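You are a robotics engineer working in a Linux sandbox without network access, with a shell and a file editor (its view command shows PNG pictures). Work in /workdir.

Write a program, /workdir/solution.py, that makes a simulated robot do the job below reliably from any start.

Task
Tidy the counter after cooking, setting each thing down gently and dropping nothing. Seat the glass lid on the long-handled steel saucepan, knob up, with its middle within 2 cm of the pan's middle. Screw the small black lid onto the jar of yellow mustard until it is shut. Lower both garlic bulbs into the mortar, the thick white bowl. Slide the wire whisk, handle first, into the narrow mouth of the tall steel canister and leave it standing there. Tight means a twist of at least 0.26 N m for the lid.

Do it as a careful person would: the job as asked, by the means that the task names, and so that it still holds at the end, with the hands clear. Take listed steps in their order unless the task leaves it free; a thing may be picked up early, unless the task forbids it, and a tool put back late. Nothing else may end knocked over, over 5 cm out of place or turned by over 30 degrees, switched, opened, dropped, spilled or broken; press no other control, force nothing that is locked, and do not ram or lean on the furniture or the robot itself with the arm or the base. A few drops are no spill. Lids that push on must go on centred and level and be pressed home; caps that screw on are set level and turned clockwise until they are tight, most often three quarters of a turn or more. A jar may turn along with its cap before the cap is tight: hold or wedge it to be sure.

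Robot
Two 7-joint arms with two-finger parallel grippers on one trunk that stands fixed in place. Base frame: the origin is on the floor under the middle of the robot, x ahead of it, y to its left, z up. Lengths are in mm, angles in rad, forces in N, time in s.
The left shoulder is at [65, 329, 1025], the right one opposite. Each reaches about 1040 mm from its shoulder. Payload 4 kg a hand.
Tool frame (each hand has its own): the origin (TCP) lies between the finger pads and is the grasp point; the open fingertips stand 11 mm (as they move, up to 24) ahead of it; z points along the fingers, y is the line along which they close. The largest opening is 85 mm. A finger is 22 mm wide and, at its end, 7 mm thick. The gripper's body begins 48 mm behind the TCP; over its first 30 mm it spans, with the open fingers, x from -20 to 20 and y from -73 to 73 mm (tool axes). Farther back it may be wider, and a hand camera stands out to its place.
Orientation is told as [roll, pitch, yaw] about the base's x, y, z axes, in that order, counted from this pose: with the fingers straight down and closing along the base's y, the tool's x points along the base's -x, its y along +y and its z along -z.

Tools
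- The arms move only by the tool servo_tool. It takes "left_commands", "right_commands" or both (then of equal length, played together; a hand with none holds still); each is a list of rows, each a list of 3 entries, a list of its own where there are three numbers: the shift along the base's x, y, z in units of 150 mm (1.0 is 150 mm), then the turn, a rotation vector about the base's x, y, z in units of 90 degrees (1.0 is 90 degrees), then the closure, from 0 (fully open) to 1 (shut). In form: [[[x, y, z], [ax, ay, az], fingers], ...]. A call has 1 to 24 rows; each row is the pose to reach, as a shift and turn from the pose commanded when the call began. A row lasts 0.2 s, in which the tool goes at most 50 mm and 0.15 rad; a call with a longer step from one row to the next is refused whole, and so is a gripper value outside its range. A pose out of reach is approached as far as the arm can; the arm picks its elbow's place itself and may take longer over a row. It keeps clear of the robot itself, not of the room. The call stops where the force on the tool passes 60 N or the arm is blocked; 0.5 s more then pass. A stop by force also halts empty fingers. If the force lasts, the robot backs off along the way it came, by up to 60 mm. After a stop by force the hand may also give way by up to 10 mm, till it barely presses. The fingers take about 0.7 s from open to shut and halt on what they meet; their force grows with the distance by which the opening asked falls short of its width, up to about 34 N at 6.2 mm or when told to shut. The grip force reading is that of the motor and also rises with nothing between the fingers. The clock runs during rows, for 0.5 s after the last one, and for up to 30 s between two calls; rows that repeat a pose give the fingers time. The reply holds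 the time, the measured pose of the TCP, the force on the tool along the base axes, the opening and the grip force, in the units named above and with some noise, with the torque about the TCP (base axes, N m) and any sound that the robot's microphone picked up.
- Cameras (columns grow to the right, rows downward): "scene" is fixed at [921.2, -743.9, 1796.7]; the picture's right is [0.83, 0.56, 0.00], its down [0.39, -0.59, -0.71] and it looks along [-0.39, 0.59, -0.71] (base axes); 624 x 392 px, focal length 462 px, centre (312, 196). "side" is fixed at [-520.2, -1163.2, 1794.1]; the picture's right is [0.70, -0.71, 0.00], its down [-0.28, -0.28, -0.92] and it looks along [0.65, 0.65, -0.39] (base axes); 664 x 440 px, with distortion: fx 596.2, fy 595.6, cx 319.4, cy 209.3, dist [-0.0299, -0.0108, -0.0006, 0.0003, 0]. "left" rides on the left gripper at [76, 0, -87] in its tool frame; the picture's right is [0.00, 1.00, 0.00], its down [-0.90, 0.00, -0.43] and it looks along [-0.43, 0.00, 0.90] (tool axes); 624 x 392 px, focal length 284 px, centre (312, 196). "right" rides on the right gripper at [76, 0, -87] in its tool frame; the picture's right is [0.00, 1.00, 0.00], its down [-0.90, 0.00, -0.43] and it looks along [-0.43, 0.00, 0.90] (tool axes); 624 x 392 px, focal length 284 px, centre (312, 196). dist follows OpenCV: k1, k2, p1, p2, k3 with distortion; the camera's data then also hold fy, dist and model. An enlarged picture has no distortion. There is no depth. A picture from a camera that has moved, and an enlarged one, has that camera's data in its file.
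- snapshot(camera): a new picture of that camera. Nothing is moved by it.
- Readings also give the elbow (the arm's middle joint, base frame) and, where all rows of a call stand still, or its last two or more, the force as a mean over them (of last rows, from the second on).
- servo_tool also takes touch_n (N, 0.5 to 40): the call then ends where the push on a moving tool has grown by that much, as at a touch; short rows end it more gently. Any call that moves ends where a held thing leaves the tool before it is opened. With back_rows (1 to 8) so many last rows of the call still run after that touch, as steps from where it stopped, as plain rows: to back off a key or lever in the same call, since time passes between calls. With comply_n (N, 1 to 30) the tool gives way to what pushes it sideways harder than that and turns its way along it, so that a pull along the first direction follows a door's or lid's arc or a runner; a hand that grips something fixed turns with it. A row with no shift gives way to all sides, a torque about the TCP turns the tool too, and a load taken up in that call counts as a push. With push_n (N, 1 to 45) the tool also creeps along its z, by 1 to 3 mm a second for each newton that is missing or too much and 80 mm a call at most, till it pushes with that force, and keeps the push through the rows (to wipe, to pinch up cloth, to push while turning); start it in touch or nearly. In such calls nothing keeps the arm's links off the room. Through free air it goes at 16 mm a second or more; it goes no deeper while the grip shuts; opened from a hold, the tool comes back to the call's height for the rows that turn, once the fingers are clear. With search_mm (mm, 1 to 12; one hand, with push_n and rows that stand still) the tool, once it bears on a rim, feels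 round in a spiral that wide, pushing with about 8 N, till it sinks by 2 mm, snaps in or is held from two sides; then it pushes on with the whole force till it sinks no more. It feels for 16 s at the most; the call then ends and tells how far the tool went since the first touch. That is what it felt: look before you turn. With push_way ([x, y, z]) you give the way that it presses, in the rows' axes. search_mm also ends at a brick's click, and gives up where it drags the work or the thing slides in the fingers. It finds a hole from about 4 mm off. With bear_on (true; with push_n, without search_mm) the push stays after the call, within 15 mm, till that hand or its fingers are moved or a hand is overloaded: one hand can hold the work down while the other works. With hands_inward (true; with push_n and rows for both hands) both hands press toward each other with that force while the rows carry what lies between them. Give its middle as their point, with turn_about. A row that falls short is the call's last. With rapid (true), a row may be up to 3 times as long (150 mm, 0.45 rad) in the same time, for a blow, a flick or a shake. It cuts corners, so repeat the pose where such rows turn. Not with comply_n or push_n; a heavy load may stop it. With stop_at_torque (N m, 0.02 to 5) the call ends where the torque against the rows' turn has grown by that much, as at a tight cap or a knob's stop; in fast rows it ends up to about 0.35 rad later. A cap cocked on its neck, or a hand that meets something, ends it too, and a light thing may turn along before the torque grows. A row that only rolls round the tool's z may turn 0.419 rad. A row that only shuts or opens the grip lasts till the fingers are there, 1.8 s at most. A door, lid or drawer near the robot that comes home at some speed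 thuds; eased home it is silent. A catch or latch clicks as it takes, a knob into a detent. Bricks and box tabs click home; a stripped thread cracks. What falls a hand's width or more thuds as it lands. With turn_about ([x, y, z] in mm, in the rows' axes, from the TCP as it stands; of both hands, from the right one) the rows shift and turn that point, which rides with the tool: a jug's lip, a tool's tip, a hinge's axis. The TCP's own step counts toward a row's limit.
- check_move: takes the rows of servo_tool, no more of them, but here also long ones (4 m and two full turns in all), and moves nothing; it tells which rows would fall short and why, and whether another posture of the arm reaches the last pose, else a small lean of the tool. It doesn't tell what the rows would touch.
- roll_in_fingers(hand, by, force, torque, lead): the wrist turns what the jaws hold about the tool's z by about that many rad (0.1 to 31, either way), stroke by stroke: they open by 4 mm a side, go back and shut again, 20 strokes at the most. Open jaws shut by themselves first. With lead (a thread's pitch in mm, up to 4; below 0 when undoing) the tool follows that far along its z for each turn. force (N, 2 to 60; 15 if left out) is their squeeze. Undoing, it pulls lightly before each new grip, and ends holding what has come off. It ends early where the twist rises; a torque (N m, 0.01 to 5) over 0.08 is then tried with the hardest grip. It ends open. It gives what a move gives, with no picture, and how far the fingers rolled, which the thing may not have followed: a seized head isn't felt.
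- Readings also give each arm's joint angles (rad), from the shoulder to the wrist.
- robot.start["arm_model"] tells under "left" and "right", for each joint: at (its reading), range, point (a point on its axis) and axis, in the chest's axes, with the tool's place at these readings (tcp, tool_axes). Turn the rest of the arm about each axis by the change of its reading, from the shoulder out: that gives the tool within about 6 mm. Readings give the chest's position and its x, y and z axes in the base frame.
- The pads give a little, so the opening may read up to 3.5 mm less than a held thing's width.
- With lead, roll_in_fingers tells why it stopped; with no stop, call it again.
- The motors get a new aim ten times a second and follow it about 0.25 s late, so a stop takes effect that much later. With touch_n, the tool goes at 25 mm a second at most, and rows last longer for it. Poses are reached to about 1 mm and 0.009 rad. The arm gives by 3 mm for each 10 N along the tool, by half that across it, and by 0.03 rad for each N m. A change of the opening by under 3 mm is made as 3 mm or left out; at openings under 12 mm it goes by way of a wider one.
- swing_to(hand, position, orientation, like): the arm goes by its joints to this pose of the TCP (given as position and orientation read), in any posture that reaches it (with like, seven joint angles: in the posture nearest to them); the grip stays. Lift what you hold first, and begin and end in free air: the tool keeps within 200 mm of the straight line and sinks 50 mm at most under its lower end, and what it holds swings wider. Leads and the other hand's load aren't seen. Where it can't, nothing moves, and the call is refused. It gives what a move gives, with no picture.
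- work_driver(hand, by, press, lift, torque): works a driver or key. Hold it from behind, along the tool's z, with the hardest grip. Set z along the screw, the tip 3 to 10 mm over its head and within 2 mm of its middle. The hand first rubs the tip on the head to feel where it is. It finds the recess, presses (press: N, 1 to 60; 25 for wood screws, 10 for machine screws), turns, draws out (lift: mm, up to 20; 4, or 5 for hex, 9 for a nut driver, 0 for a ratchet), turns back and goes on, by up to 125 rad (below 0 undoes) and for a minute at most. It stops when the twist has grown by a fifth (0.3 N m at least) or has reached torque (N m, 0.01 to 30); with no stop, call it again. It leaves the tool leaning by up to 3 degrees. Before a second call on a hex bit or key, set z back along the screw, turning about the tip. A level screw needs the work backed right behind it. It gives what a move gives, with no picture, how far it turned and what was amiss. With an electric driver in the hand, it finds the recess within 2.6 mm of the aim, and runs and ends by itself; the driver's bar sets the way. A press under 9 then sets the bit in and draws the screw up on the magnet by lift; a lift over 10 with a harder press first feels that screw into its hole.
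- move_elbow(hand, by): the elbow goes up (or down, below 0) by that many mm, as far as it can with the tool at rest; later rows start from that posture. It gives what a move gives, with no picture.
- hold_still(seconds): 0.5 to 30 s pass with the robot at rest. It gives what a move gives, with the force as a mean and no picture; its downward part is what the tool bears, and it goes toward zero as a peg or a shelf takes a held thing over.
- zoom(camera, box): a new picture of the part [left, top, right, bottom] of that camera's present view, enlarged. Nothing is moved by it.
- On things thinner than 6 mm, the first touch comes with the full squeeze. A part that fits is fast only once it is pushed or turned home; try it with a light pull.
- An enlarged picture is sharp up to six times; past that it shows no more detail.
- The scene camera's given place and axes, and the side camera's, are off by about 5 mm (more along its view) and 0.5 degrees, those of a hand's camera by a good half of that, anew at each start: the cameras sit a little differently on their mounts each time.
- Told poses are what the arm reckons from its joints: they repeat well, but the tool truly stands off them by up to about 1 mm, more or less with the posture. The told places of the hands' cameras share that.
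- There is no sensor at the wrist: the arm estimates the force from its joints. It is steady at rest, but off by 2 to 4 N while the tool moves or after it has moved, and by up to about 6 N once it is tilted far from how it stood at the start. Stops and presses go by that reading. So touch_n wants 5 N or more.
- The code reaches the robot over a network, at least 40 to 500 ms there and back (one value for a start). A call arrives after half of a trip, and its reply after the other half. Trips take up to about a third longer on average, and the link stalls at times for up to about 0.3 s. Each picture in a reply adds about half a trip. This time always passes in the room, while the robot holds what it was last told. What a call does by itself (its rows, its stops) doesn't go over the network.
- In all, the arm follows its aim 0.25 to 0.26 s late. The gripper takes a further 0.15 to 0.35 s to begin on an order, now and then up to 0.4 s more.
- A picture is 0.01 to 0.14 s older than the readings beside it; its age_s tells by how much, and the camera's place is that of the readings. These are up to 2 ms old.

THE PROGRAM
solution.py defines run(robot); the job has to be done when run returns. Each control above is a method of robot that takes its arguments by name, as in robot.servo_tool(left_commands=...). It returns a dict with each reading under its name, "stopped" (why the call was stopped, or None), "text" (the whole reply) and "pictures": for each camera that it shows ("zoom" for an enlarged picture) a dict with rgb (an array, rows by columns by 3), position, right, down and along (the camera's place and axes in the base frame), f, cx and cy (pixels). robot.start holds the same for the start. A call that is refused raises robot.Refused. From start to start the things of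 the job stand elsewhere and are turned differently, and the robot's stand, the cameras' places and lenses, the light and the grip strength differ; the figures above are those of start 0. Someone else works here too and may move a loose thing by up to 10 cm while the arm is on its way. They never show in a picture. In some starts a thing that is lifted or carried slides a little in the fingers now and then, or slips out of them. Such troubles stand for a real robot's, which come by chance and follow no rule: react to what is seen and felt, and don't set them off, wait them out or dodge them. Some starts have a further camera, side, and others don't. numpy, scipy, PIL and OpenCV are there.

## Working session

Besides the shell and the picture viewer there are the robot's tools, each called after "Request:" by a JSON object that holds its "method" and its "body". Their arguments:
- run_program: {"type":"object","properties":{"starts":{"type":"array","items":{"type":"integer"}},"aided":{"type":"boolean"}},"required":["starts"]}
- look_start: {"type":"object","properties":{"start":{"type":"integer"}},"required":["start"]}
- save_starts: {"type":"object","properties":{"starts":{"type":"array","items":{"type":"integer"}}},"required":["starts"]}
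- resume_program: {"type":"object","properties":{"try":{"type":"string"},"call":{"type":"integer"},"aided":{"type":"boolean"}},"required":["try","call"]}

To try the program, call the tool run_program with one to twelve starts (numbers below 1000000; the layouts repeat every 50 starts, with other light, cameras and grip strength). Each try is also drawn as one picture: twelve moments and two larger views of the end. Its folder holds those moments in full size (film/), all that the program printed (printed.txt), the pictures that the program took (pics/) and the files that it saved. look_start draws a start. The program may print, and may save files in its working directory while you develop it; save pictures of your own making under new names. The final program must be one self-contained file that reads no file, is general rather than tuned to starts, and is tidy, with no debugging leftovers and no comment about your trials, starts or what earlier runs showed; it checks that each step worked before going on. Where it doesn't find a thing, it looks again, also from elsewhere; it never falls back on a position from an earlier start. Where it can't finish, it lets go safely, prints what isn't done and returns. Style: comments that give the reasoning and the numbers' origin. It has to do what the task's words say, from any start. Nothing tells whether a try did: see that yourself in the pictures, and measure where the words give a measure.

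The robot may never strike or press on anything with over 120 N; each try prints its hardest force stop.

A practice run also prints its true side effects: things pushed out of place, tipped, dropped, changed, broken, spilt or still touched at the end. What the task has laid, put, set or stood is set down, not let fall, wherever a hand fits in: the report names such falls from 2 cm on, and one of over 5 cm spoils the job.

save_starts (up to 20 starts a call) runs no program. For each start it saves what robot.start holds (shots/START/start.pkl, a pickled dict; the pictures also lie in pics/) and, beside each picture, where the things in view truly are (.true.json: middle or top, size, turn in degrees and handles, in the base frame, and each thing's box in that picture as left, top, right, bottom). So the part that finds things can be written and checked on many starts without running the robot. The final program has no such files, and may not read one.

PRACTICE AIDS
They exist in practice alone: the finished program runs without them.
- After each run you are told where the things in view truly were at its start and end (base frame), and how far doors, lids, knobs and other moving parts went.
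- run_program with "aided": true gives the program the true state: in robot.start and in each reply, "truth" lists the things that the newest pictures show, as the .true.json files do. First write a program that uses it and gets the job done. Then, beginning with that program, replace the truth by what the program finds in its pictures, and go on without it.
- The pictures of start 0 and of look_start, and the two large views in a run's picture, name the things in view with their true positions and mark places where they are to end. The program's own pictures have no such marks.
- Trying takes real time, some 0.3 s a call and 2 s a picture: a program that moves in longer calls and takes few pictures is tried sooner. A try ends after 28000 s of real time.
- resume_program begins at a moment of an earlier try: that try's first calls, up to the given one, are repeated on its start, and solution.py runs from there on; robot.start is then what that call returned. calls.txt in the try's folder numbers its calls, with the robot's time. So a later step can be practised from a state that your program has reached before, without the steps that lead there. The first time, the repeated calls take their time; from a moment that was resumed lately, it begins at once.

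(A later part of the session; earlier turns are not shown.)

```bash
cd /workdir; cat src/g_steps.py
```

```text
# ---------------------------------------------------------------- the steps

def grips(arm, point, ahead, tilts, best_tilt, cost=0.0):
    """Ways to grip a round thing, as (cost, arm, pose); the cost is in mm of room given up for it."""
    straight = bearing(point - arm.shoulder)
    return [(cost + 0.05 * abs(aside) + 0.12 * abs(tilt - best_tilt), arm,
             pose_at(point, straight + aside, tilt, held=ahead * Z))
            for aside in range(-100, 101, 10) for tilt in tilts]


def viewpoint(arm, target, direction, distance, height):
    """A pose that has the camera look at a target toward about this direction."""
    camera = target - distance * heading(direction) + height * Z
    # The picture is wide enough for the hand to point past the target.
    poses = [pose_at(camera, direction + np.clip(bearing(camera - arm.shoulder) - direction, -aside, aside), 52,
                     held=CAMERA) for aside in (0, 10, 20, 30)]
    return next((pose for pose in poses if arm.reaches(pose)), arm.within_reach(poses[-1]))


def covered(cover, rise):
    """The model for a vessel that has its cover on."""
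    return lambda views, places, slack: cover(views, above(places, rise), slack)


def either(*models):
    return lambda *arguments: np.max([model(*arguments) for model in models], 0)


def seat_glass_lid(kitchen):
    lid, pan, left, right = kitchen.lid, kitchen.pan, kitchen.left, kitchen.right
    kitchen.need(pan)
    if lid.place is None:    # a failed attempt may have left it on the pan
        lid.place = above(pan.place, LID_RISE)
        kitchen.inspect(lid)

    def over_pan(height, held):
        return plumb(above(pan.place, LID_RISE + height), bearing(pan.place - left.shoulder), held)

    def options(place):
        # The lid stays level only if the tilt is kept, so that has to reach the pan too, with some
        # to spare. Past 46 the pads' corners would meet the glass.
        tilts = [tilt for tilt in range(30, 46, 4)
                 if left.reaches(shifted(over_pan(130, (12 * Z, Z @ attitude(0, tilt))), 50 * X))]
        return grips(left, above(place, KNOB_HEIGHT), 12, tilts + [46], 34)

    kitchen.pick(lid, options, 66, 2 * KNOB_RADIUS)
    # The lid hides the pan from the hand that carries it, so the other hand watches from the side.
    for _ in range(5):
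        right.engaged = False
        kitchen.travel(left, left.within_reach(over_pan(60, left.held)))
        kitchen.travel(right, viewpoint(right, pan.place, 60, 260, 380))
        right.engaged = True
        if not kitchen.has_moved(pan, right):
            break
    else:
        raise Trouble("the saucepan does not stay in its place")
    pan.model = either(like_pan, covered(like_lid, LID_RISE))
    kitchen.weigh_up(left, like_band, kitchen.views(left, right, loads=False))
    if not -10 < kitchen.set_down(left, over_pan(0, left.held)) < 18:
        raise Trouble("the glass lid did not come to rest on the saucepan")
    kitchen.release(left, 25, (backed(left.pose, 100) - left.pose)[:3])
    score, place = lid.refine(kitchen.views(left), above(pan.place, LID_RISE))
    right.engaged = False
    if score < SURE or apart(place, pan.place) > 10:    # half of what the task allows
        raise Trouble("the glass lid is not seated")
    kitchen.forget(lid)
    pan.model = covered(like_lid, LID_RISE)
    pan.shape += [(radius, LID_RISE + height, bore) for radius, height, bore in lid.shape]


def garlic_grips(kitchen, destination):
    """Ways to grip a bulb, preferring the arm that needs to stretch less at the destination."""
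    def options(place):
        # With the bulb's middle 14 ahead of the TCP, the fingertips stay 6 above the counter.
        return [option for arm in kitchen.arms if apart(arm.shoulder, destination) < 1000
                for option in grips(arm, above(place, GARLIC_MIDDLE), 14, range(0, 56, 5), 30,
                                    0.05 * max(apart(arm.shoulder, destination) - 780, 0))]
    return options


HOLD_TILT, HOLD_HEIGHT, HOLD_OPENING = 75, 42, 80    # so the holding hand is 10 clear of the counter
STROKE = 41    # half a stroke of the screwing hand; within it the two hands stay 10 apart


def jar_hold(place, azimuth):
    return pose_at(above(place, HOLD_HEIGHT), azimuth, HOLD_TILT, held=8 * Z)


def plan_hold(kitchen):
    """From where to hold the jar and where to slide it for the left hand, which reaches only so far
    when it points straight down. Tells the azimuth, that shift, and the hand's way as points."""
    jar, left, right = kitchen.jar, kitchen.left, kitchen.right
    fixed = kitchen.posts(jar, kitchen.cap, *kitchen.bulbs)
    bulbs = [bulb.posts(bulb.place) for bulb in kitchen.bulbs if bulb.place is not None]
    waiting = np.array([[*above(kitchen.spare, 400), 80, 0, COUNTER]])    # the left hand, with the black lid
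    hand = np.concatenate(hand_parts(HOLD_OPENING))
    screwing = np.concatenate([radius * spokes(24) + height * Z for radius, height in ((47, 79), (52, 92), (72, 122))])
    spots = []
    for shift in grid(*[np.arange(-144, 145, 12.0)] * 2, [0]):
        spot = jar.place + shift
        if spot[0] > kitchen.edge + 60 and left.reaches(pose_at(above(spot, 150), 0, 0)):
            track = np.concatenate([jar.outline(jar.place + part * shift) for part in (0.4, 0.7, 1)] + [spot + screwing])
            room = min(gap(track, fixed), 10)
            if room > 2:
                spots.append((0.04 * np.linalg.norm(shift) - room, shift, track))
    plans = []
    for cost, shift, track in sorted(spots, key=lambda spot: spot[0])[:12]:
        for azimuth in range(-20, 71, 5):
            hold = jar_hold(jar.place, azimuth)
            poses = [backed(hold, distance) for distance in (100, 50, 0)] + [shifted(hold, shift / 2), shifted(hold, shift)]
            if all(right.reaches(pose) for pose in poses):
                way = np.concatenate([in_room(hand, pose) for pose in poses])
                room = min(gap(way, np.concatenate([fixed, waiting])), 14)
                way = np.concatenate([way, track])
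                rooms = np.array([gap(way, posts) for posts in bulbs])
                in_the_way = rooms < 7    # moving a bulb aside is worth 10 mm of room
                if room > 4:
                    plans.append((cost + 0.03 * abs(azimuth - 25) + 10 * in_the_way.sum()
                                  - rooms[~in_the_way].min(initial=room), azimuth, shift, way))
    if not plans:
        raise Trouble("there is no room to hold the jar")
    return min(plans, key=lambda plan: plan[0])[1:]


def set_aside(kitchen, bulb, way):
    """Move a bulb out of the holding hand's way, to where the glass lid lay."""
    others = kitchen.posts(bulb)

    def merit(spot):    # the fingers need 55 round the bulb's middle
        room = (np.hypot(*(others[:, :2] - spot[:2]).T) - others[:, 3]).min()
        return min(gap(way, bulb.posts(spot)), 30) + 2 * min(room, 55) - 0.05 * apart(spot, kitchen.spare)

    spot = max((spot for spot in kitchen.spare + grid(*[np.arange(-60, 61, 15.0)] * 2, [0])
                if spot[0] > kitchen.edge + 60 and apart(spot, kitchen.spare) < 70), key=merit)
    arm = kitchen.pick(bulb, garlic_grips(kitchen, spot), 68, 2 * GARLIC_RADIUS)
    pose = kitchen.best_grip(bulb, grips(arm, above(spot, GARLIC_MIDDLE), 14, range(0, 56, 5), arm.pose[4]), 68)[1]
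    kitchen.travel(arm, shifted(pose, 40 * Z))
    kitchen.set_down(arm, pose)
    kitchen.release(arm, 16, (backed(pose, 100) - pose)[:3])
    bulb.place = spot
    kitchen.has_moved(bulb, arm)


def close_jar(kitchen):
    jar, cap, left, right = kitchen.jar, kitchen.cap, kitchen.left, kitchen.right
    if kitchen.spare is None:
        raise Trouble("no bare place on the counter is known")
    views = kitchen.views(kitchen.inspect(jar))
    is_on = cap.place is None and cap.refine(views, above(jar.place, CAP_RISE))[0] > SURE
    if not is_on:
        kitchen.need(cap)
    for _ in range(4):
        azimuth, shift, way = plan_hold(kitchen)
        in_the_way = [bulb for bulb in kitchen.bulbs if bulb.place is not None and gap(way, bulb.posts(bulb.place)) < 7]
        if not in_the_way:
            break
        set_aside(kitchen, in_the_way[0], way)
    planned = jar.place
    kitchen.park(right)
    right.swing(STAGE, wrist=-0.8)
    right.engaged = True
    # The black lid lies where the holding hand comes in, so it is picked up first. With the TCP
    # 23 up, the closed fingertips end 1.5 above the counter.
    if not is_on:
        kitchen.pick(cap, lambda place: grips(left, above(place, 23), 0, [0], 0), 68, 2 * CAP_RADIUS)
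    waiting = kitchen.lifted(left, pose_at(kitchen.spare, 45, 0), 20)
    kitchen.travel(left, waiting)
    left.engaged = True

    def options(place):
        if apart(place, planned) > 12:
            raise Trouble("the jar has been moved")
        return [(0, right, jar_hold(place, azimuth))]

    kitchen.grip(jar, options, HOLD_OPENING, 2 * JAR_RADIUS)
    home = right.pose
    gripped = in_room(in_tool(planned, home) * [1, 0, 1], home)    # the fingers have centred it
    try:
        right.move(shifted(home, shift), speed=10)
        # From so low down, an error in height would pass for one in distance, so both are fitted.
        # That and the earlier look from above are each good to about 1.
        views, expected = kitchen.views(right), gripped + (right.pose - home)[:3]
        seen, _ = climb(lambda tried, slack: jar.model(views, tried, slack), expected, [2, 2, 2], 0.25)
        jar.place = np.array([*(seen + expected)[:2] / 2, COUNTER])
        high = left.within_reach(pose_at(above(jar.place, CAP_RISE + 110), azimuth + STROKE, 0))
        waiting[2] = high[2]
        left.move(waiting)
        left.move(high)
        if is_on:
            left.open_to(68)
        else:
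            seat_cap(kitchen, azimuth)
        screw_on(kitchen, azimuth)
    finally:    # whatever came of it, the jar goes back to its place
        with contextlib.suppress(Trouble):
            left.move(left.within_reach(shifted(left.pose, (COUNTER + CAP_RISE + 110 - left.pose[2]) * Z)))
            left.move(np.array([*waiting[:2], left.pose[2], *waiting[3:]]))
        right.move(home, speed=10)
        jar.place = np.array([*gripped[:2], COUNTER])
        kitchen.release(right, 20, (backed(home, 80) - home)[:3])
    kitchen.forget(cap)
    jar.model, left.engaged = covered(like_cap, CAP_RISE - THREAD), False
    kitchen.park(right)


def seat_cap(kitchen, azimuth):
    """Put the black lid over the jar's neck and let go of it there."""
    jar, left, right = kitchen.jar, kitchen.left, kitchen.right

    def over_jar(offset):
        return plumb(above(jar.place, CAP_RISE) + offset, azimuth + STROKE, left.held)

    for height in (24, 17):    # the second look has it in the best part of the picture
        left.move(over_jar(height * Z))
        kitchen.weigh_up(left, like_cap_outline, kitchen.views(right, loads=False))
    # It drops over the lip only within 1.2 of the middle, and else stands on it, 7 higher. The
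    # spiral of a sunflower's seeds tries the nearest places first and leaves no wider hole.
    jar.model, rests = either(like_jar, covered(like_cap, CAP_RISE)), []
    for seed in range(30):
        offset = np.sqrt(seed) * heading(137.5 * seed)
        left.move(over_jar(offset + 13 * Z))
        rests.append(left.feel(over_jar(offset - 8 * Z), 16) - 8)
        if rests[-1] < max(3.5, np.median(rests) - 4.5):
            break
        left.move(over_jar(offset + 13 * Z))
    else:
        raise Trouble("the black lid does not go over the jar's neck")
    jar.place = np.array([*in_room(left.held[0], left.pose)[:2], COUNTER])    # as this arm reckons it
    kitchen.release(left, 14, 0 * Z)
    left.engaged = True


def screw_on(kitchen, azimuth):
    """Turn the black lid, which sits on the neck, until it is shut and tight."""
    jar, left, right = kitchen.jar, kitchen.left, kitchen.right

    def twist(way, strokes, torque):
        """Tells after how many rad the twist rose to the torque (N m), or None if it did not."""
        height, rolled = COUNTER + CAP_RISE + 23, 0.0
        for _ in range(strokes):
            # One stroke a call keeps the hands apart: it begins at one end of their range and
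            # leaves 12 degrees at the other for the last, hard turn.
            left.move(pose_at([*jar.place[:2], height], azimuth + way * STROKE, 0))
            reply = left.call("roll_in_fingers", hand=left.name, by=way * float(np.radians(2 * STROKE - 12)),
                              force=30, torque=torque, lead=way * PITCH)
            height, rolled = max(left.pose[2], COUNTER + CAP_RISE + 23 - THREAD), rolled + reply["fingers rolled"]
            left.open_to(72)
            if reply["stopped"]:
                return rolled if "twist" in reply["stopped"] else None
        return None

    for _ in range(3):
        rolled = twist(+1, 8, 0.42)    # that leaves the 0.26 N m asked for even if the estimate is a third off
        left.move(left.within_reach(shifted(left.pose, 45 * Z)))
        if kitchen.cap.refine(kitchen.views(right), above(jar.place, CAP_RISE - THREAD))[0] < LIKELY:
            raise Trouble("the black lid is not on the jar")
        if rolled is not None:
            if rolled > 3.0:    # the thread is 4.4 rad long
                return
            twist(-1, 4, 0.8)    # tight too early: it may be cocked, so it starts afresh
    raise Trouble("the black lid does not get tight")


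def release_pose(kitchen, arm, middle, inside):
    """The pose at which a bulb is let go lowest in the mortar, given the offsets of those inside."""
    mortar = kitchen.mortar
    hand = np.concatenate(hand_parts(2 * GARLIC_RADIUS + 10))[::2]
    posts = kitchen.posts()
    posts = posts[np.hypot(*(posts[:, :2] - mortar.place[:2]).T) < 330]
    floor, choices = MORTAR_FLOOR + GARLIC_MIDDLE, []
    for aside, tilt, along, across in grid([-16, 0, 16], range(20, 61, 5), range(-26, 27, 4), [-14, 0, 14]):
        azimuth = bearing(mortar.place - arm.shoulder) + aside
        offset = along * heading(azimuth) + across * heading(azimuth + 90)
        if np.linalg.norm(offset) > 27:    # the flat of the floor ends there
            continue
        pose = pose_at(above(mortar.place + offset, floor), azimuth, tilt, held=middle)
        if not arm.reaches(pose) or not arm.reaches(shifted(pose, 75 * Z - 15 * heading(azimuth))):
            continue
        on_top = max([np.sqrt(max(46 ** 2 - apart(offset, other) ** 2, 0)) for other in inside], default=0)
        fall = max(on_top, 3 - headroom(in_room(hand, pose), posts, 3))
        # The first bulb goes to the far side, which leaves the near one to the second.
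        choices.append((fall + 0.02 * abs(aside) + 0.05 * abs(tilt - arm.pose[4]) - (0 if inside else 0.5 * along),
                        shifted(pose, fall * Z)))
    if not choices:
        raise Trouble("the mortar is out of reach")
    return min(choices, key=lambda choice: choice[0])[1]


def bulbs_inside(kitchen):
    """Look into the mortar; tells the offsets from its middle of the bulbs that lie in it."""
    views = kitchen.views(kitchen.inspect(kitchen.mortar))
    floor, found = above(kitchen.mortar.place, MORTAR_FLOOR), []
    for score, place in best_first(kitchen.bulbs[0].refine(views, floor + 22 * spoke) for spoke in spokes(8)):
        if score > 0.3 and apart(place, floor) < 42 and all(apart(place - floor, other) > 30 for other in found):
            found.append(place - floor)
    return found


def lower_bulb(kitchen, bulb, inside):
    mortar, middle = kitchen.mortar, 14 * Z
    arm = kitchen.pick(bulb, garlic_grips(kitchen, mortar.place), 68, 2 * GARLIC_RADIUS)
    for _ in range(5):
        pose = release_pose(kitchen, arm, middle, inside)
        # From just before the rim, the camera sees past the bulb in the hand into the mortar.
        before = pose_at(above(mortar.place, 135) - 85 * heading(pose[3]), *pose[3:], held=middle)
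        kitchen.travel(arm, kitchen.lifted(arm, before, 15))
        if not kitchen.has_moved(mortar, arm, by=8) and not kitchen.has_moved(mortar, arm, by=3):
            break
    else:
        raise Trouble("the mortar does not stay in its place")
    pose = release_pose(kitchen, arm, middle, inside)
    arm.move(arm.within_reach(kitchen.lifted(arm, shifted(pose, 40 * Z), 40)))
    arm.move(shifted(pose, 35 * Z), speed=15)
    arm.feel(shifted(pose, -4 * Z), 10)
    kitchen.release(arm, 8, 50 * Z)


def stow_garlic(kitchen):
    while len(inside := bulbs_inside(kitchen)) < 2:
        bulb = max(kitchen.bulbs, key=lambda bulb: bulb.place is not None)
        lower_bulb(kitchen, bulb, inside)
    kitchen.forget(*kitchen.bulbs)


WIRE_GRIP = 212.0    # from the butt: the wires are 36 wide there and stay out of the canister


def whisk_stands(kitchen):
    """Whether the whisk's wires stand out of the canister's mouth."""
    canister, left = kitchen.canister, kitchen.left
    kitchen.travel(left, viewpoint(left, canister.place, -60, 240, 450))
    view, = kitchen.views(left)
    # Level lines across the wires meet five to nine thin dark strokes; the background has two at most.
    across = np.arange(-45, 45, 0.5)[:, None] * unit(np.cross(Z, canister.place - view.position))
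    lines = above(canister.place, np.arange(205.0, 246, 5)[:, None, None]) + across
    light = sample(view.stuff("light"), view.pixels(lines))[..., 0]
    return np.median([len(find_peaks(-line, prominence=0.05, width=(0, 10))[0]) for line in light]) >= 3


def over_canister(kitchen, height, held):
    """The pose that has the whisk plumb, with its butt this high over the canister's foot."""
    place, arm = kitchen.canister.place, kitchen.right
    for azimuth in range(20, 80, 5):    # it is too near the shoulder to be faced squarely
        pose = plumb(place, azimuth, held)
        if np.linalg.norm(backed(pose, arm.HAND)[:3] - arm.shoulder) > 440:
            break
    return shifted(pose, height * Z)


def whisk_grips(kitchen, place):
    """Ways to grip the lying whisk by its wires, from the side of its handle."""
    butt, way = lying(place)
    point, hand = np.array([*(butt + WIRE_GRIP * way)[:2], COUNTER + 21]), np.concatenate(hand_parts(36))

    def clears_counter(tilt):
        # The more it is tilted now, the lower the wrist hangs when the whisk stands. A sponge is 32 high.
        pose = pose_at(point, place[3], tilt, held=10 * Z)
        points = in_room(hand, over_canister(kitchen, 0, (in_tool(butt, pose), way @ attitude(*pose[3:]))))
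        return ((points[:, 2] > COUNTER + 45) | (points[:, 0] < kitchen.edge - 30)).all()

    # The hand may also lean or stand a little aside, away from a neighbour.
    return [(0.12 * abs(tilt - 10) + 0.3 * abs(lean) + 0.7 * abs(aside), kitchen.right,
             pose_at(point + aside * heading(place[3] + 90), place[3], tilt, lean, held=10 * Z))
            for tilt in range(-30, 41, 5) if clears_counter(tilt) for lean in range(-24, 25, 8) for aside in (-7, 0, 7)]


def insert_whisk(kitchen):
    canister, left, right = kitchen.canister, kitchen.left, kitchen.right

    def goes_in():
        """Tries the last 50 to the mouth and the way down; comes back if anything is amiss."""
        hover = over_canister(kitchen, CANISTER_HEIGHT + 20, right.held)
        right.move(hover)
        with contextlib.suppress(Trouble):
            if not (right.feel(shifted(hover, -50 * Z), 0, step=3) or kitchen.has_moved(canister, left, loads=False)):
                right.move(shifted(hover, (10 - CANISTER_HEIGHT) * Z), speed=12)
                if right.feel(shifted(hover, (-35 - CANISTER_HEIGHT) * Z), 30) < 35:
                    return True
        right.move(hover, speed=12)    # straight up, or the canister would come along
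        return False

    kitchen.pick(kitchen.whisk, lambda place: whisk_grips(kitchen, place), 62, 36)
    for attempt in range(6):
        kitchen.need(canister)
        left.engaged, views = False, []
        kitchen.travel(right, over_canister(kitchen, CANISTER_HEIGHT + 30, right.held))
        # Its own camera sees only the wires. The other one sees the handle, from three sides,
        # since from one of them it may be lost against the toaster's steel.
        for direction in np.array([-34, -58, -82]) + 6 * (attempt % 3 - 1) * (attempt > 0):
            kitchen.travel(left, viewpoint(left, canister.place, direction, 240, 450))
            views += kitchen.views(left, loads=False)
        left.engaged = True
        kitchen.weigh_up(right, like_handle, views)
        off = apart(in_room(right.held[0], right.pose), canister.place)    # a long way is measured anew
        if not kitchen.has_moved(canister, left, loads=False) and off < 25 and goes_in():
            break
    else:
        raise Trouble("the whisk does not go into the canister")
    kitchen.release(right, 85, (backed(right.pose, 80) - right.pose)[:3])
    left.engaged, right.engaged = False, True


def sheathe_whisk(kitchen):
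    kitchen.need(kitchen.canister)
    if kitchen.whisk.place is not None:
        insert_whisk(kitchen)
    shape, kitchen.canister.shape = kitchen.canister.shape, kitchen.canister.shape + [(70, WHISK_LENGTH + 10, 0)]
    if not whisk_stands(kitchen):
        kitchen.canister.shape = shape
        raise Trouble("the whisk is not seen in the canister")
    kitchen.right.engaged = False


TRIES = 5
STEPS = ((seat_glass_lid, "the glass lid is not on the saucepan"),
         (close_jar, "the mustard jar is not shut"),
         (stow_garlic, "the garlic is not all in the mortar"),
         (sheathe_whisk, "the whisk does not stand in the canister"))


def run(robot):
    kitchen, surveys, undone = Kitchen(robot), 0, []
    for arm in kitchen.arms:    # the starting posture is close to a joint's limit
        arm.swing(arm.home)
    fresh = False
    for step, failure in STEPS:
        for _ in range(TRIES):
            try:
                if not fresh:
                    kitchen.survey(surveys)
                    surveys, fresh = surveys + 1, True
                step(kitchen)
                break
            except Trouble as trouble:
                print(f"Trying again: {trouble}.")
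                fresh = False
                for arm in kitchen.arms:
                    kitchen.let_go(arm)
        else:
            undone.append(failure)
    for arm in kitchen.arms:
        kitchen.let_go(arm)
    print("Not done: " + "; ".join(undone) + "." if undone else "All done.")
```

```bash
cd /workdir; cat src/b_vision.py src/c_models.py src/d_calib.py
```

```text
# ---------------------------------------------------------------- pictures

def sample(image, pixels):
    """The image's values at any array of pixel places; zero outside the picture."""
    flat = pixels.reshape(-1, 2).astype(np.float32) - 0.5
    padded = np.pad(flat, ((0, -len(flat) % 512), (0, 0))).reshape(-1, 512, 2)
    values = cv2.remap(image, padded, None, cv2.INTER_LINEAR, borderMode=cv2.BORDER_CONSTANT)
    return values.reshape(-1, image.shape[2])[:len(flat)].reshape(*pixels.shape[:-1], -1)


class View:
    """One picture, to be read at points of the room. What the robot itself hides is left out."""

    def __init__(self, picture, hidden=(), fix=(0, 0, 0, 0)):
        """fix corrects the told camera: a shift along its own axes and a roll about its view."""
        axes = np.array([picture["right"], picture["down"], picture["along"]], float)
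        self.position = np.array(picture["position"], float) + np.array(fix[:3]) @ axes
        self.axes = turn(Z, fix[3]) @ axes
        self.focal, self.centre = picture["f"], np.array([picture["cx"], picture["cy"]], float)
        rgb = picture["rgb"].astype(np.float32) + 8   # the offset keeps the grain in black harmless
        clear = np.ones(rgb.shape[:2], np.uint8)
        for part in hidden:
            part = part[(part - self.position) @ self.axes[2] > 25]    # past the camera's own case
            if len(part) > 2:
                outline = np.clip(self.pixels(part), -5000, 5000).astype(np.int32)
                cv2.fillConvexPoly(clear, cv2.convexHull(outline), 0)
        self.clear = cv2.erode(clear, np.ones((9, 9), np.uint8)).astype(np.float32)
        # The counter fills most of the brighter half of a picture, so it sets what counts as
        # white and as neutral, whatever the camera's gain and colour cast.
        light = rgb.mean(2)
        bright = light >= np.median(light)
        self.light = light / np.median(light[bright])
        logs = np.log(cv2.GaussianBlur(rgb, (0, 0), 1.2))
        warmth = logs[..., 0] - (logs[..., 1] + logs[..., 2]) / 2
        self.warmth = warmth - np.median(warmth[bright])
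        yellow = logs[..., 1] - logs[..., 2]
        self.yellow = yellow - np.median(yellow[bright])
        self.layers = {}

    def pixels(self, points):
        local = (points - self.position[..., None, :]) @ np.swapaxes(self.axes, -1, -2)
        return self.centre + self.focal * local[..., :2] / np.maximum(local[..., 2:], 1e-3)

    def upright(self, feet, axes):
        """The view as from each of many leaning things: one of them stands upright at the origin."""
        across = unit(np.cross(axes, X))
        frames = np.stack([np.cross(across, axes), across, axes], -1)
        view = copy.copy(self)
        view.position, view.axes = ((self.position - feet)[:, None] @ frames)[:, 0], self.axes @ frames
        return view

    def sight(self, points):
        """The share of these points that lie in the picture and are not behind the robot."""
        return float(sample(self.stuff("black"), self.pixels(points))[..., 1].mean())

    def slopes(self, blur):
        """The brightness gradient, scaled so that it reads as the height of a step."""
        blur = round(2 * max(1.0, blur)) / 2
        if blur not in self.layers:
            soft = cv2.GaussianBlur(self.light, (0, 0), blur)
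            gain = 2.5 * np.hypot(blur, 0.8) / 8
            self.layers[blur] = np.dstack([gain * cv2.Sobel(soft, cv2.CV_32F, 1, 0),
                                           gain * cv2.Sobel(soft, cv2.CV_32F, 0, 1),
                                           self.clear]).astype(np.float32)
        return self.layers[blur]

    def stuff(self, name):
        """How much each pixel looks like a material, from 0 to 1."""
        if name not in self.layers:
            # Against the counter, garlic is warmer by 0.05 to 0.08 and mustard by over 0.25;
            # black plastic has under a third of its brightness and steel about two thirds.
            share = {"black": lambda: (0.48 - self.light) / 0.15,
                     "light": lambda: self.light / 1.5,
                     "mustard": lambda: (np.minimum(self.warmth, self.yellow) - 0.12) / 0.13,
                     "garlic": lambda: np.minimum(np.minimum((self.warmth - 0.02) / 0.03,
                                                             (0.19 - self.warmth) / 0.05),
                                                  (self.light - 0.45) / 0.15)}[name]()
            self.layers[name] = np.dstack([np.clip(share, 0, 1) * self.clear, self.clear]).astype(np.float32)
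        return self.layers[name]


def pooled(readings):
    """The mean of (values, seen) over all views; a view of under 60 % of the points counts less."""
    total = sum(values.sum(-1) for values, _ in readings)
    return total / np.maximum(sum(seen.sum(-1) for _, seen in readings), 0.6 * readings[0][1].shape[-1])


def edges(view, points, outward, slack, faint, sign):
    """How well an edge runs through each point, from -1 to 1, and whether the point is in sight.

    outward is the outline's normal at each point, slack the misfit (mm) to be forgiven and faint
    the step in brightness that counts as half an edge. With sign +1 the outer side must be the
    brighter, with -1 the darker; with 0 either will do.
    """
    pixels = view.pixels(points)
    normal = unit(view.pixels(points + 0.5 * outward) - pixels + 1e-6)
    distance = np.median(np.linalg.norm(points[:, 0] - view.position, axis=-1))
    found = sample(view.slopes(0.5 * slack * view.focal / distance), pixels)
    across = (found[..., :2] * normal).sum(-1)
    power = (found[..., :2] ** 2).sum(-1)
    if sign:
        value = sign * across / np.sqrt(power + 3 * faint ** 2)
    else:
        value = (2 * across ** 2 - power) / (power + faint ** 2)
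    return value * found[..., 2], found[..., 2]


def share(views, points, name):
    """The share of these points (last axis but one) that show a material."""
    found = [sample(view.stuff(name), view.pixels(points)) for view in views]
    return pooled([(values[..., 0], values[..., 1]) for values in found])


def rim(views, centres, radius, slack, faint, sign=0):
    """How well level circles about these centres match edges in the pictures."""
    outward = spokes(48 if radius > 40 else 24)
    return pooled([edges(view, centres[:, None] + radius * outward, outward, slack, faint, sign) for view in views])


def drum(views, places, radius, height, slack, faint):
    """How well the outline of a dark, flat cylinder matches: the lower rim near, the upper one far."""
    outward, readings = spokes(32), []
    for view in views:
        far = ((view.position - places)[:, None] * outward).sum(-1, keepdims=True) < radius
        readings.append(edges(view, places[:, None] + far * height * Z + radius * outward, outward, slack, faint, +1))
    return pooled(readings)


def disc(views, centres, radius, name):
    """The share of level discs about these centres that shows a material."""
    return share(views, centres[:, None] + radius * np.concatenate([spokes(10), spokes(5) / 2]), name)


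def climb(score, guess, steps, finest):
    """Refine a guess on ever finer grids, until the first step has shrunk to finest."""
    guess, steps = np.array(guess, float), np.array(steps, float)
    offsets = grid(*[np.arange(-2, 3) if step else [0] for step in steps])
    while True:
        tried = guess + offsets * steps
        scores = score(tried, steps[0])
        guess = tried[np.argmax(scores)]
        if steps[0] <= finest:
            return guess, float(scores.max())
        steps = steps / 2


# ---------------------------------------------------------------- what the things look like
# A place is the middle of a thing's underside. Each model scores rows of candidate places from
# about 0 (nothing there) to 1; slack is the misfit (mm) that it forgives.

def like_cap_outline(views, places, slack):
    # Seen from low down, the black lid's top mirrors the room, and only its outline tells.
    return drum(views, places, 25, 12, slack, 0.12)


def like_cap(views, places, slack):
    return disc(views, above(places, 12), 20, "black") * like_cap_outline(views, places, slack)


def like_band(views, places, slack):
    # The glass lid's steel band, which is all that shows of it while the fingers hide the knob.
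    return (rim(views, above(places, 12), 82.5, slack, 0.05) + rim(views, above(places, 9), 90, slack, 0.05)) / 2


def like_lid(views, places, slack):
    knob = above(places, 55)
    knob = disc(views, knob, 16, "black") * rim(views, knob, KNOB_RADIUS, slack, 0.08, +1)
    band = rim(views, above(places, 12), 82.5, max(slack, 3), 0.05)   # the steel band's inner edge
    return knob * np.clip(0.3 + 1.4 * band, 0, 1)


def like_pan(views, places, slack):
    # The flared lip's two edges, round an inside that is darker than the counter.
    slack = max(slack, 2)
    lip = rim(views, above(places, 93), 88, slack, 0.05) + rim(views, above(places, 84), 85, slack, 0.05, +1)
    return lip / 2 * np.clip((0.95 - 1.5 * disc(views, above(places, 60), 60, "light")) / 0.15, 0.3, 1)


def like_mortar(views, places, slack):
    # The rim is out of round by 2 mm and barely brighter than the counter, hence the wide slack
    # and the low threshold. Being white all through tells it from the pan and the glass lid.
    slack = max(slack, 3)
    lip = rim(views, above(places, 90), 67.5, slack, 0.02) + rim(views, above(places, 82), 63, slack, 0.02, +1)
    dark = share(views, above(places, 90)[:, None] + 65 * spokes(24), "black")
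    return lip / 2 * (1 - dark) * (1 - disc(views, above(places, 70), 50, "black")) ** 2


def like_canister(views, places, slack):
    mouth = above(places, CANISTER_HEIGHT)
    return disc(views, mouth, 16, "black") * rim(views, mouth, MOUTH_RADIUS, slack, 0.1, +1)


def like_jar(views, places, slack):
    # Mustard shows over the label, from 54 to 66 up; the glass lip is a thin dark ring at 84.
    slack, lip = max(slack, 2), above(places, 84)
    filling = np.minimum(disc(views, above(places, 58), 20, "mustard") / 0.75, 1)
    around = share(views, above(places, 56)[:, None] + 38 * spokes(16), "mustard")
    glass = (rim(views, lip, 22.8 + slack / 4, slack, 0.05, +1) + rim(views, lip, 20.3 - slack / 4, slack, 0.05, -1)
             + rim(views, above(places, 54), 29, slack, 0.05, +1))
    return filling * (1 - around) * (0.42 + 0.26 * glass)


def like_garlic(views, places, slack):
    # The floor is as warm as garlic, so the paler ground and the ring of shade round it count too.
    middle, slack = above(places, 14), max(slack, 3)
    ground = share(views, middle[:, None] + 28 * spokes(16), "garlic")
    shade = rim(views, middle, 22, slack, 0.03, -1) + rim(views, above(places, 10), 28, slack, 0.02, +1)
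    return disc(views, middle, 19, "garlic") * (1 - 0.8 * ground) * np.maximum(0.2 + 0.65 * shade, 0)


def like_toaster(views, places, slack):
    # Only an obstacle: two black slots in its top, 166 by 32, running away from the robot.
    top = above(places, TOASTER_HEIGHT)[:, None]
    slots = grid(np.linspace(-76, 76, 7), [-38, -18, 18, 38], [0])
    steel = np.concatenate([grid(np.linspace(-76, 76, 5), [-56, 0, 56], [0]),
                            grid([-102, -94, 94], [-36, -20, 20, 36], [0])])
    return share(views, top + slots, "black") * (1 - share(views, top + steel, "black")) ** 2


def like_handle(views, places, slack):
    # The upright whisk's handle: two parallel edges, most often with the darker side between them.
    line, scores = above(places[:, None], np.linspace(4, HANDLE_LENGTH - 11, 20)[:, None]), []
    for view in views:
        side = np.broadcast_to(unit(np.cross(Z, places - view.position))[:, None], line.shape)
        for sign in (0, +1):
            (one, seen), (other, _) = [edges(view, line + 7.5 * out, out, slack, 0.03, sign) for out in (side, -side)]
            scores.append(pooled([(np.maximum(np.minimum(one, other), sign - 1), seen)]))
    return np.mean(scores, 0)


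def lying(places):
    """Butts and ways of whisks that lie at these places, each with its heading as a fourth number.

    The whisk rests on its butt and its wires, so it rises by 4 degrees.
    """
    angle = np.radians(places[..., 3])
    ways = unit(np.stack([np.cos(angle), np.sin(angle), np.full(angle.shape, 0.075)], -1))
    return above(places, 19) - WHISK_LENGTH / 2 * ways, ways


def like_whisk(views, places, slack):
    # The wires' outline: distance from the butt, half width.
    profile = np.array([[172, 5.5], [187, 9.5], [202, 13.5], [217, 17.5], [232, 21.5], [247, 25.3],
                        [262, 27.5], [274, 24.5], [285, 16], [291, 7]])
    slope, stations = unit(np.gradient(profile, axis=0)), np.linspace(8, HANDLE_LENGTH - 8, 8)[:, None]
    butt, way = (part[:, None, None] for part in lying(places))
    slack, handle, wires = max(slack, 2), [], []

    def match(view, points, outward, faint, sign):
        outward, shape = np.broadcast_to(outward, points.shape), (len(places), -1, 3)
        return edges(view, points.reshape(shape), outward.reshape(shape), slack, faint, sign)

    for view in views:
        side = unit(np.cross(way, butt + 150 * way - view.position))
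        side = np.concatenate([side, -side], 1)
        handle.append(match(view, butt + stations * way + 6.5 * side, side, 0.03, 0))
        wires.append(match(view, butt + profile[:, :1] * way + (profile[:, 1:] + 0.4 * slack + 0.5) * side,
                           slope[:, :1] * side - slope[:, 1:] * way, 0.02, +1))
    return pooled(wires) * np.sqrt(np.maximum(pooled(handle), 0))


def whisk_guesses(views, low, high):
    """Places worth trying for a whisk: with its shade, the handle is a dark bar on the counter."""
    middle, span, guesses = np.add(low, high) / 2, apart(low, high) / 2, []
    for angle in range(-90, 90, 5):
        along, across = heading(angle), heading(angle + 90)
        places = [*middle, COUNTER] + grid(np.arange(-span, span, 36), np.arange(-span, span, 5)) @ [along, across]
        places = places[((places[:, :2] > low) & (places[:, :2] < high)).all(1)]
        line = above(places, 12)[:, None] + np.linspace(-50, 50, 4)[:, None] * along
        left, centre, right = [share(views, line + offset * across, "light") for offset in (24, 0, -24)]
        darker = np.minimum(left, right) - centre - np.abs(left - right) / 2
        guesses += [[*(bar + shift * heading(way)), way] for bar in places[np.argsort(-darker)[:6]]
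                    for way in (angle, angle - np.copysign(180, angle)) for shift in range(30, 110, 10)]
    return np.array(guesses)


def hanging(model, views, pose, held):
    """How a thing hangs in the fingers now, as (score, (foot, axis)), given how it hung before."""
    foot, axis = held

    def slid(rows):
        # It can swing about the pads' middles, rock across them, and slide along them both ways.
        turns = Rotation.from_rotvec(rows[:, :2] @ [Y, unit(np.cross(Y, axis))], degrees=True)
        return 10 * Z + turns.apply(foot - 10 * Z) + rows[:, 2:] @ [X, Z], turns.apply(axis)

    def score(rows, step):
        feet, axes = slid(rows)
        upright = [view.upright(in_room(feet, pose), axes @ attitude(*pose[3:]).T) for view in views]
        # Where the pictures cannot tell, the smaller slide is the likelier.
        return model(upright, np.zeros_like(feet), max(3 * step, 1.5)) - 0.005 * np.linalg.norm(rows, axis=1)

    coarse = grid(np.arange(-30, 30.1, 1.5), np.arange(-15, 15.1, 1.5), *[np.arange(-15, 15.1, 5)] * 2)
    scores = np.concatenate([score(part, 1.5) for part in np.array_split(coarse, 10)])
    best, value = climb(score, coarse[np.argmax(scores)], [1, 1, 2.5, 2.5], 0.1)
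    return value, tuple(part[0] for part in slid(best[None]))


def front_edge(views):
    """Where the counter begins (x): the wooden floor shows before it, with the colour of garlic."""
    xs = np.arange(300, 650, 3.0)
    line = grid(xs, np.linspace(-400, 300, 30), [COUNTER]).reshape(len(xs), -1, 3)
    floor = [share(views, line + offset * X, "garlic") for offset in (-18, -8, 8, 18)]
    return float(xs[np.argmax(floor[0] + floor[1] - floor[2] - floor[3])])


def camera_fix(picture, opening):
    """A hand camera's mounting error, from where the open fingertips show in its picture.

    The told camera is off by some 3 mm, more than the cap or the mortar forgives. The pads' dark
    outline has a known place and lies about as far away as the things to be gripped. The picture's
    camera must be given in the tool frame.
    """
    view, tip, half = View(picture), fingertip(opening), opening / 2
    lines = (([-11, half, tip - 29], [-11, half, tip - 6], -Y),                  # the pad's far edge
             ([-5, half, tip], [6, half, tip], -Y),                              # its end
             ([10, half + 2, tip - 2.1], [10, half + 5, tip - 2.1], Z),          # its rounded near corner
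             ([11, half + 6.25, tip - 8], [11, half + 6.25, tip - 4], Y))        # its back

    def finger(fixes, slack, side):
        total = 0
        for start, end, outward in lines:
            points = np.linspace(start, end, 10)
            points = np.array([points, points + unit(np.subtract(end, start)), points + outward]) * [1, side, 1]
            local = (points - view.position) @ view.axes.T - fixes[:, None, None, :3]
            # Picture places as complex numbers, so that a roll is a product.
            flat = (local[..., 0] + 1j * local[..., 1]) / local[..., 2] \
                * np.exp(1j * np.radians(fixes[:, 3]))[:, None, None]
            normal = 1j * (flat[:, 1] - flat[:, 0])
            normal *= np.sign((normal.conj() * (flat[:, 2] - flat[:, 0])).real) / abs(normal)
            pixels = view.centre + view.focal * np.stack([flat[:, 0].real, flat[:, 0].imag], -1)
            slope = sample(view.slopes(2 * slack), pixels)
            total = total + (slope[..., 0] * normal.real + slope[..., 1] * normal.imag).mean(-1)
        return np.maximum(total, 0)

    # Searching along the line of sight to the fingers, 1 in 4 below the camera's own axis, keeps
    # their place in the picture and their size apart.
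    shear = np.eye(4)
    shear[2, 1] = 0.25

    def score(tried, slack):
        return finger(tried @ shear, slack, 1) * finger(tried @ shear, slack, -1)

    coarse = grid(*[np.arange(-8, 8.1, 0.8)] * 2, np.arange(-12, 12.1, 1.5), [0])
    return climb(score, coarse[np.argmax(score(coarse, 1.0))], [0.5, 0.5, 1.0, 0.25], 0.04)[0] @ shear
```

```bash
cd /workdir; cat dev/mock.py; cat dev/wrap.py; cat dev/sum.sh; cat dev/lg.sh; cat dev/ed.py
```

```text
import sys,glob,traceback,io,contextlib as _c
exec(''.join(open(f).read() for f in sorted(glob.glob('/workdir/src/[a-z]_*.py'))))
from scipy.spatial import cKDTree
class Bot:
    class Refused(Exception): pass
    def __init__(s):
        s.start={}
        for n,y in (('left',335),('right',-335)):
            s.start.update({n+'_position':[374,y,1129],n+'_orientation':[0,0,0],n+'_gripper_width':85,n+'_joint angles':[0,0,0,1.5,0,1.2,0],n+'_elbow':[100,y,1400]})
def put(arm,pose):
    arm.readings[arm.name+'_position']=list(pose[:3]); arm.readings[arm.name+'_orientation']=list(Rotation.from_matrix(attitude(*pose[3:])@FINGERS_DOWN).as_euler('xyz'))
S={}
def note(k,v,w):
    if v<S['min'].get(k,(1e9,))[0]: S['min'][k]=(round(float(v),1),w)
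def where(): return '>'.join([f.name for f in traceback.extract_stack() if f.name not in ('where','play','follow','move','<module>','run','feel','trial','_w')][-3:])
def play(self,poses,**g):
    K=S['K']; w=where(); prev=self.pose; hand=np.concatenate(hand_parts(self.opening))[::2]
    other=[a for a in K.arms if a is not self][0]; tree=cKDTree(np.concatenate([in_room(p,other.pose) for p in hand_parts(other.opening)]))
    posts=K.posts(*[t for t in K.things if t is S.get('target') or (t is K.jar and 'close_jar' in ' '.join(f.name for f in traceback.extract_stack()) and K.right.engaged and K.right.opening<70)])
    for p in poses:
        assert np.linalg.norm((p-prev)[:3])<50 and Rotation.from_matrix(attitude(*p[3:])@attitude(*prev[3:]).T).magnitude()<0.15,('step',w,p,prev)
        d=np.linalg.norm(backed(p,self.HAND)[:3]-self.shoulder); note('reach',735-d,w); note('near',d-250,w)
        pts=in_room(hand,p); note('gap',gap(pts,posts),w); o=pts[pts[:,0]>K.edge-5]
        if len(o): note('counter',o[:,2].min()-COUNTER,w)
        note('cabinet',np.maximum(K.edge+335-pts[:,0],1400-pts[:,2]).min(),w)
        note('hands',tree.query(pts[::2])[0].min(),w); prev=p
    put(self,poses[-1]); self.readings[self.name+'_gripper_width']=S['width'][self.name] if self.closure==1 else 85*(1-self.closure)
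Arm.play=play
def feel(self,goal,expected,step=2.0):
    w=where()
    if 'grip' not in w: goal=shifted(goal,(12 if 'set_down' in w else 8 if 'seat_cap' in w else 4 if 'lower_bulb' in w else 0)*Z)
    self.move(goal); return 12. if 'set_down' in w else 0.
Arm.feel=feel
def swing(self,pose,wrist=1.2): put(self,pose); self.readings[self.name+'_joint angles']=[0,0,0,1.5,0,wrist,0]
Arm.swing=swing
def call(self,control,**k):
    if control=='roll_in_fingers':
        S['roll']+=1.2; return {'fingers rolled':1.2,'stopped':'twist' if S['roll']>4 else None}
    return {}
Arm.call=call
Kitchen.views=lambda self,*a,**k:[]
Kitchen.has_moved=lambda self,thing,arm,**k:False
Kitchen.weigh_up=lambda *a:None
Thing.refine=lambda self,v,g:(1.0,g)
climb=lambda s,g,*a:(np.array(g),1.0)
g0=Kitchen.grip
def _w(self,thing,options,opening,width):
    S['width']={a.name:width if a.closure<1 else S['width'][a.name] for a in self.arms}; S['target']=thing
    try: return g0(self,thing,options,opening,width)
    finally: S['target']=None
Kitchen.grip=_w
def bulbs_inside(K): K.inspect(K.mortar); return list(S['inside'])
r0=release_pose
def release_pose(K,arm,middle,inside):
    p=r0(K,arm,middle,inside); S['last']=in_room(middle,p)-above(K.mortar.place,49); return p
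l0=lower_bulb
def lower_bulb(K,b,inside): l0(K,b,inside); S['inside'].append(S['last']*[1,1,0]); note('fall',-S['last'][2],'')
def whisk_stands(K): K.travel(K.left,viewpoint(K.left,K.canister.place,-60,240,450)); return True
def trial(seed):
    rng=np.random.default_rng(seed); K=Kitchen(Bot()); S.update(K=K,min={},inside=[],roll=0,width=dict(left=0,right=0))
    sh=np.array([rng.choice([-50,0,50]),rng.choice([0,50,100]),COUNTER]); K.edge=490+sh[0]
    for t,p in ((K.lid,[590,260]),(K.pan,[770,170]),(K.cap,[550,60]),(K.toaster,[865,-360])): t.place=sh+[*p,0]
    K.whisk.place=np.array([*(sh+[700,-173,0]),1.5]); K.spare=K.lid.place
    def free(t,p,g):
        own,o=t.posts(p),K.posts(t); return (np.hypot(own[:,None,0]-o[:,0],own[:,None,1]-o[:,1])-own[:,None,3]-o[:,3]).min()>g and p[0]>K.edge+own[0,3]+5
    for t,lo,hi in ((K.mortar,[760,-70],[885,-10]),(K.jar,[540,-110],[750,95]),(K.canister,[520,-480],[670,-260]),(K.bulbs[0],[520,-290],[720,125]),(K.bulbs[1],[520,-120],[720,60])):
        while True:
            p=sh+[*rng.uniform(lo,hi),0]
            if free(t,p,15): t.place=p; break
    moved=''
    if seed%2:
        t=[K.mortar,K.jar,K.canister,K.bulbs[0],K.whisk,K.cap,K.lid,K.pan][rng.integers(8)]
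        for _ in range(50):
            p=t.place.copy(); p[:3]+=rng.uniform(50,100)*heading(rng.uniform(0,360))
            if free(t,p,8): t.place=p; moved=t.name; break
        K.spare=K.lid.place
    lay=' '.join(f'{t.name[:3]}{t.place[:2].round().astype(int).tolist()}' for t in K.things[1:])
    for a in K.arms: a.swing(a.home)
    out=[]
    for step,_ in STEPS:
        try: step(K)
        except Trouble as e:
            out.append(f"{step.__name__}: {e} {[f.name for f in traceback.extract_tb(e.__traceback__)][2:5]}")
            for a in K.arms: K.let_go(a)
    for a in K.arms: K.let_go(a)
    lim=dict(reach=3,near=30,gap=1,counter=0.5,cabinet=20,hands=6,fall=-35)
    out+=[f'{k} {v}' for k,v in S['min'].items() if v[0]<lim[k]]
    if out: print(seed,moved,lay,'\n     ','\n      '.join(out),flush=True)
if __name__=='__main__':
    for seed in (range(int(sys.argv[1]),int(sys.argv[2])) if len(sys.argv)==3 else map(int,sys.argv[1].split(','))): trial(seed)


# ======== development wrapper (not part of the final program)
import pickle as _pk, traceback as _tb, sys as _sys, time as _time
_LOG = open('log.txt', 'w'); _DATA = []; _N = [0]; _T = {}
def _log(*a): print(*a, file=_LOG, flush=True)
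def _f(v, d=0): return '[' + ' '.join(f'{x:.{d}f}' for x in np.ravel(v)) + ']'
_NAMES = {'glass lid': 'saucepan lid', 'saucepan': 'saucepan', 'black lid': 'lid', 'jar': 'mustard jar', 'garlic': 'garlic bulb', 'mortar': 'mortar', 'whisk': 'whisk', 'canister': 'steel canister'}
def _where():
    names = [f.name for f in _tb.extract_stack() if f.name not in ('call', '_call', '_where', '<module>', 'run', '_run', 'play', 'follow', '<listcomp>', '_w') and f.filename == _where.__code__.co_filename]
    return '>'.join(names[-4:])
_call0 = Arm.call
def _call(self, control, **kw):
    r = _call0(self, control, **kw); _N[0] += 1
    if control == 'snapshot':
        t = r.get('truth'); t = (t['things'] if isinstance(t, dict) else t) or []
        _T.clear()
        for x in t: _T.setdefault(x['name'], []).append(x)
        K = _K[0]; p = r['pictures'][kw['camera']]
        _DATA.append(dict(n=_N[0], cam=kw['camera'], where=_where(), truth=t, pic={k: v for k, v in p.items() if k != 'rgb'},
                          arms={a.name: dict(pose=a.pose, opening=a.opening, elbow=a.reading('elbow'), fix=a.fix, load=a.load) for a in K.arms},
                          places={th.name + str(i): th.place for i, th in enumerate(K.things)}))
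        held = [(x['name'], _f(in_tool(np.array(x['centre']), a.pose)), x['tilt']) for a in K.arms if len(a.load) for x in t if x['name'] in _NAMES.values() and np.linalg.norm(np.array(x['centre']) - a.pose[:3]) < 80]
        _log(_N[0], 'PIC', kw['camera'], _where(), held or '')
    elif control != 'hold_still':
        a = self
        t = r.get('truth'); t = (t['things'] if isinstance(t, dict) else t) or []
        held = [(_f(in_tool(np.array(x['centre']), a.pose)), x['tilt']) for x in t if len(a.load) and x['name'] in _NAMES.values() and np.linalg.norm(np.array(x['centre']) - a.pose[:3]) < 90 and x['name'] not in ('mustard jar', 'mortar', 'saucepan')]
        _log(_N[0], f"t{r.get('clock'):.0f}", a.name[0].upper(), control[:5], _where(), _f(a.pose, 1), f'w{a.opening:.1f}', 'F' + _f(a.reading('wrist_force')), 'q' + _f(a.reading('joint angles'), 1),
             ('STOP ' + str(r['stopped'])[:90]) if r.get('stopped') else '', r.get('fingers rolled', ''), *held[:1], r.get('sound', '') or r.get('sounds', ''))
    return r
Arm.call = _call
_K = []
_init0 = Kitchen.__init__
def _init(self, robot): _init0(self, robot); _K.append(self)
Kitchen.__init__ = _init
def _state(k):
    out = []
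    for th in k.things:
        if th.score > LIKELY and th.place is not None:
            e = ''
            if _NAMES.get(th.name) in _T:
                e = _f(min((th.place[:2] - np.array(x['centre'][:2]) + ([0, 83] if th.name == 'saucepan' else 0) for x in _T[_NAMES[th.name]]), key=np.linalg.norm), 1)
            out.append(f'{th.name}{_f(np.delete(th.place, 2))}{th.score:.2f}{e}')
    _log('      ', ' '.join(out))
def _after(cls, name, fn):
    f0 = getattr(cls, name) if cls else globals()[name]
    def _w(*a, **k):
        r = f0(*a, **k); fn(r, *a); return r
    setattr(cls, name, _w) if cls else globals().__setitem__(name, _w)
_after(Kitchen, 'look', lambda r, k, *a: _state(k))

_after(Kitchen, 'survey', lambda r, k, *a: _log('   SURVEY edge', k.edge, [(th.name, None if th.place is None else _f(th.place), round(th.score, 2)) for th in k.things]))
_after(Kitchen, 'set_down', lambda r, *a: _log('   rests', round(r, 1)))
for _n, _fn in dict(plan_hold=lambda r, *a: _log('   HOLD', r[0], _f(r[1])), bulbs_inside=lambda r, *a: _log('   inside', [_f(x) for x in r], [x['centre'] for x in _T.get('garlic bulb', [])], [x['centre'] for x in _T.get('mortar', [])]),
                    hanging=lambda r, m, v, pose, h: _log('   HANG', m.__name__, round(r[0], 2), _f(h[0], 1), _f(h[1], 3), '->', _f(r[1][0], 1), _f(r[1][1], 3), 'tilt', round(np.degrees(np.arccos((attitude(*pose[3:]) @ r[1][1])[2])), 1), 'centre', _f(in_room(r[1][0] + {'like_handle': 147, 'like_cap_outline': 6.5, 'like_band': 29}[m.__name__] * r[1][1], pose), 1), [(x['centre'], x['tilt']) for x in _T.get({'like_handle': 'whisk', 'like_cap_outline': 'lid', 'like_band': 'saucepan lid'}[m.__name__], [])])).items():
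    if _n in globals(): _after(None, _n, _fn)
_cr0 = Thing.refine
def _cr(self, views, guess):
    r = _cr0(self, views, guess)
    if 'screw_on' in _where() and self.name == 'black lid': _log('   CAP', round(guess[2] - COUNTER, 1), round(r[0], 2))
    return r
Thing.refine = _cr
_t0 = Trouble.__init__
def _ti(self, *a): _t0(self, *a); _log('   TROUBLE', a, _where())
Trouble.__init__ = _ti
_run = run
def run(robot):
    try: _run(robot)
    except Exception: _log(_tb.format_exc()); print(_tb.format_exc()[-600:])
    finally: _pk.dump(_DATA, open('data.pkl', 'wb')); _log('cpu', _time.process_time())
#!/bin/bash
# sum.sh RUN : short summary of a batch
for d in $(ls -d /workdir/runs/$1_start* | sort -V); do
 echo "== $(basename $d) probes $(grep -c 'seat_cap>feel' $d/log.txt) cap $(grep CAP $d/log.txt | awk '{printf "%s ",$3}') hang $(grep HANG $d/log.txt | awk '{printf "%s ",$3}') rests $(grep rests $d/log.txt | awk '{printf "%s ",$2}') $(grep cpu $d/log.txt | cut -c1-7)"
 grep -E "TROUBLE|Error|thud|crack" $d/log.txt | sed 's/; the commanded pose is now the measured one//' | cut -c1-200
done
#!/bin/bash
# lg.sh run from to : compact log between call numbers
awk -v a=$2 -v b=$3 '{ if ($1 ~ /^[0-9]+$/) n=$1; if (n>=a && n<=b) print }' /workdir/runs/$1*/log.txt | sed -e 's/>pictures//; s/has_moved>look/look/; s/ servo / /; s/stopped in row/row/; s/the force on the tool changed by.*/touch/' | cut -c1-${4:-210}
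def sub(p,*pairs):
    p='/workdir/'+p; s=open(p).read()
    for a,b in pairs:
        if isinstance(a,tuple):
            i=s.index(a[0]); j=s.index(a[1],i) if a[1] else len(s); s=s[:i]+b+s[j:]
        else:
            assert a in s,a
            s=s.replace(a,b)
    open(p,'w').write(s)
```

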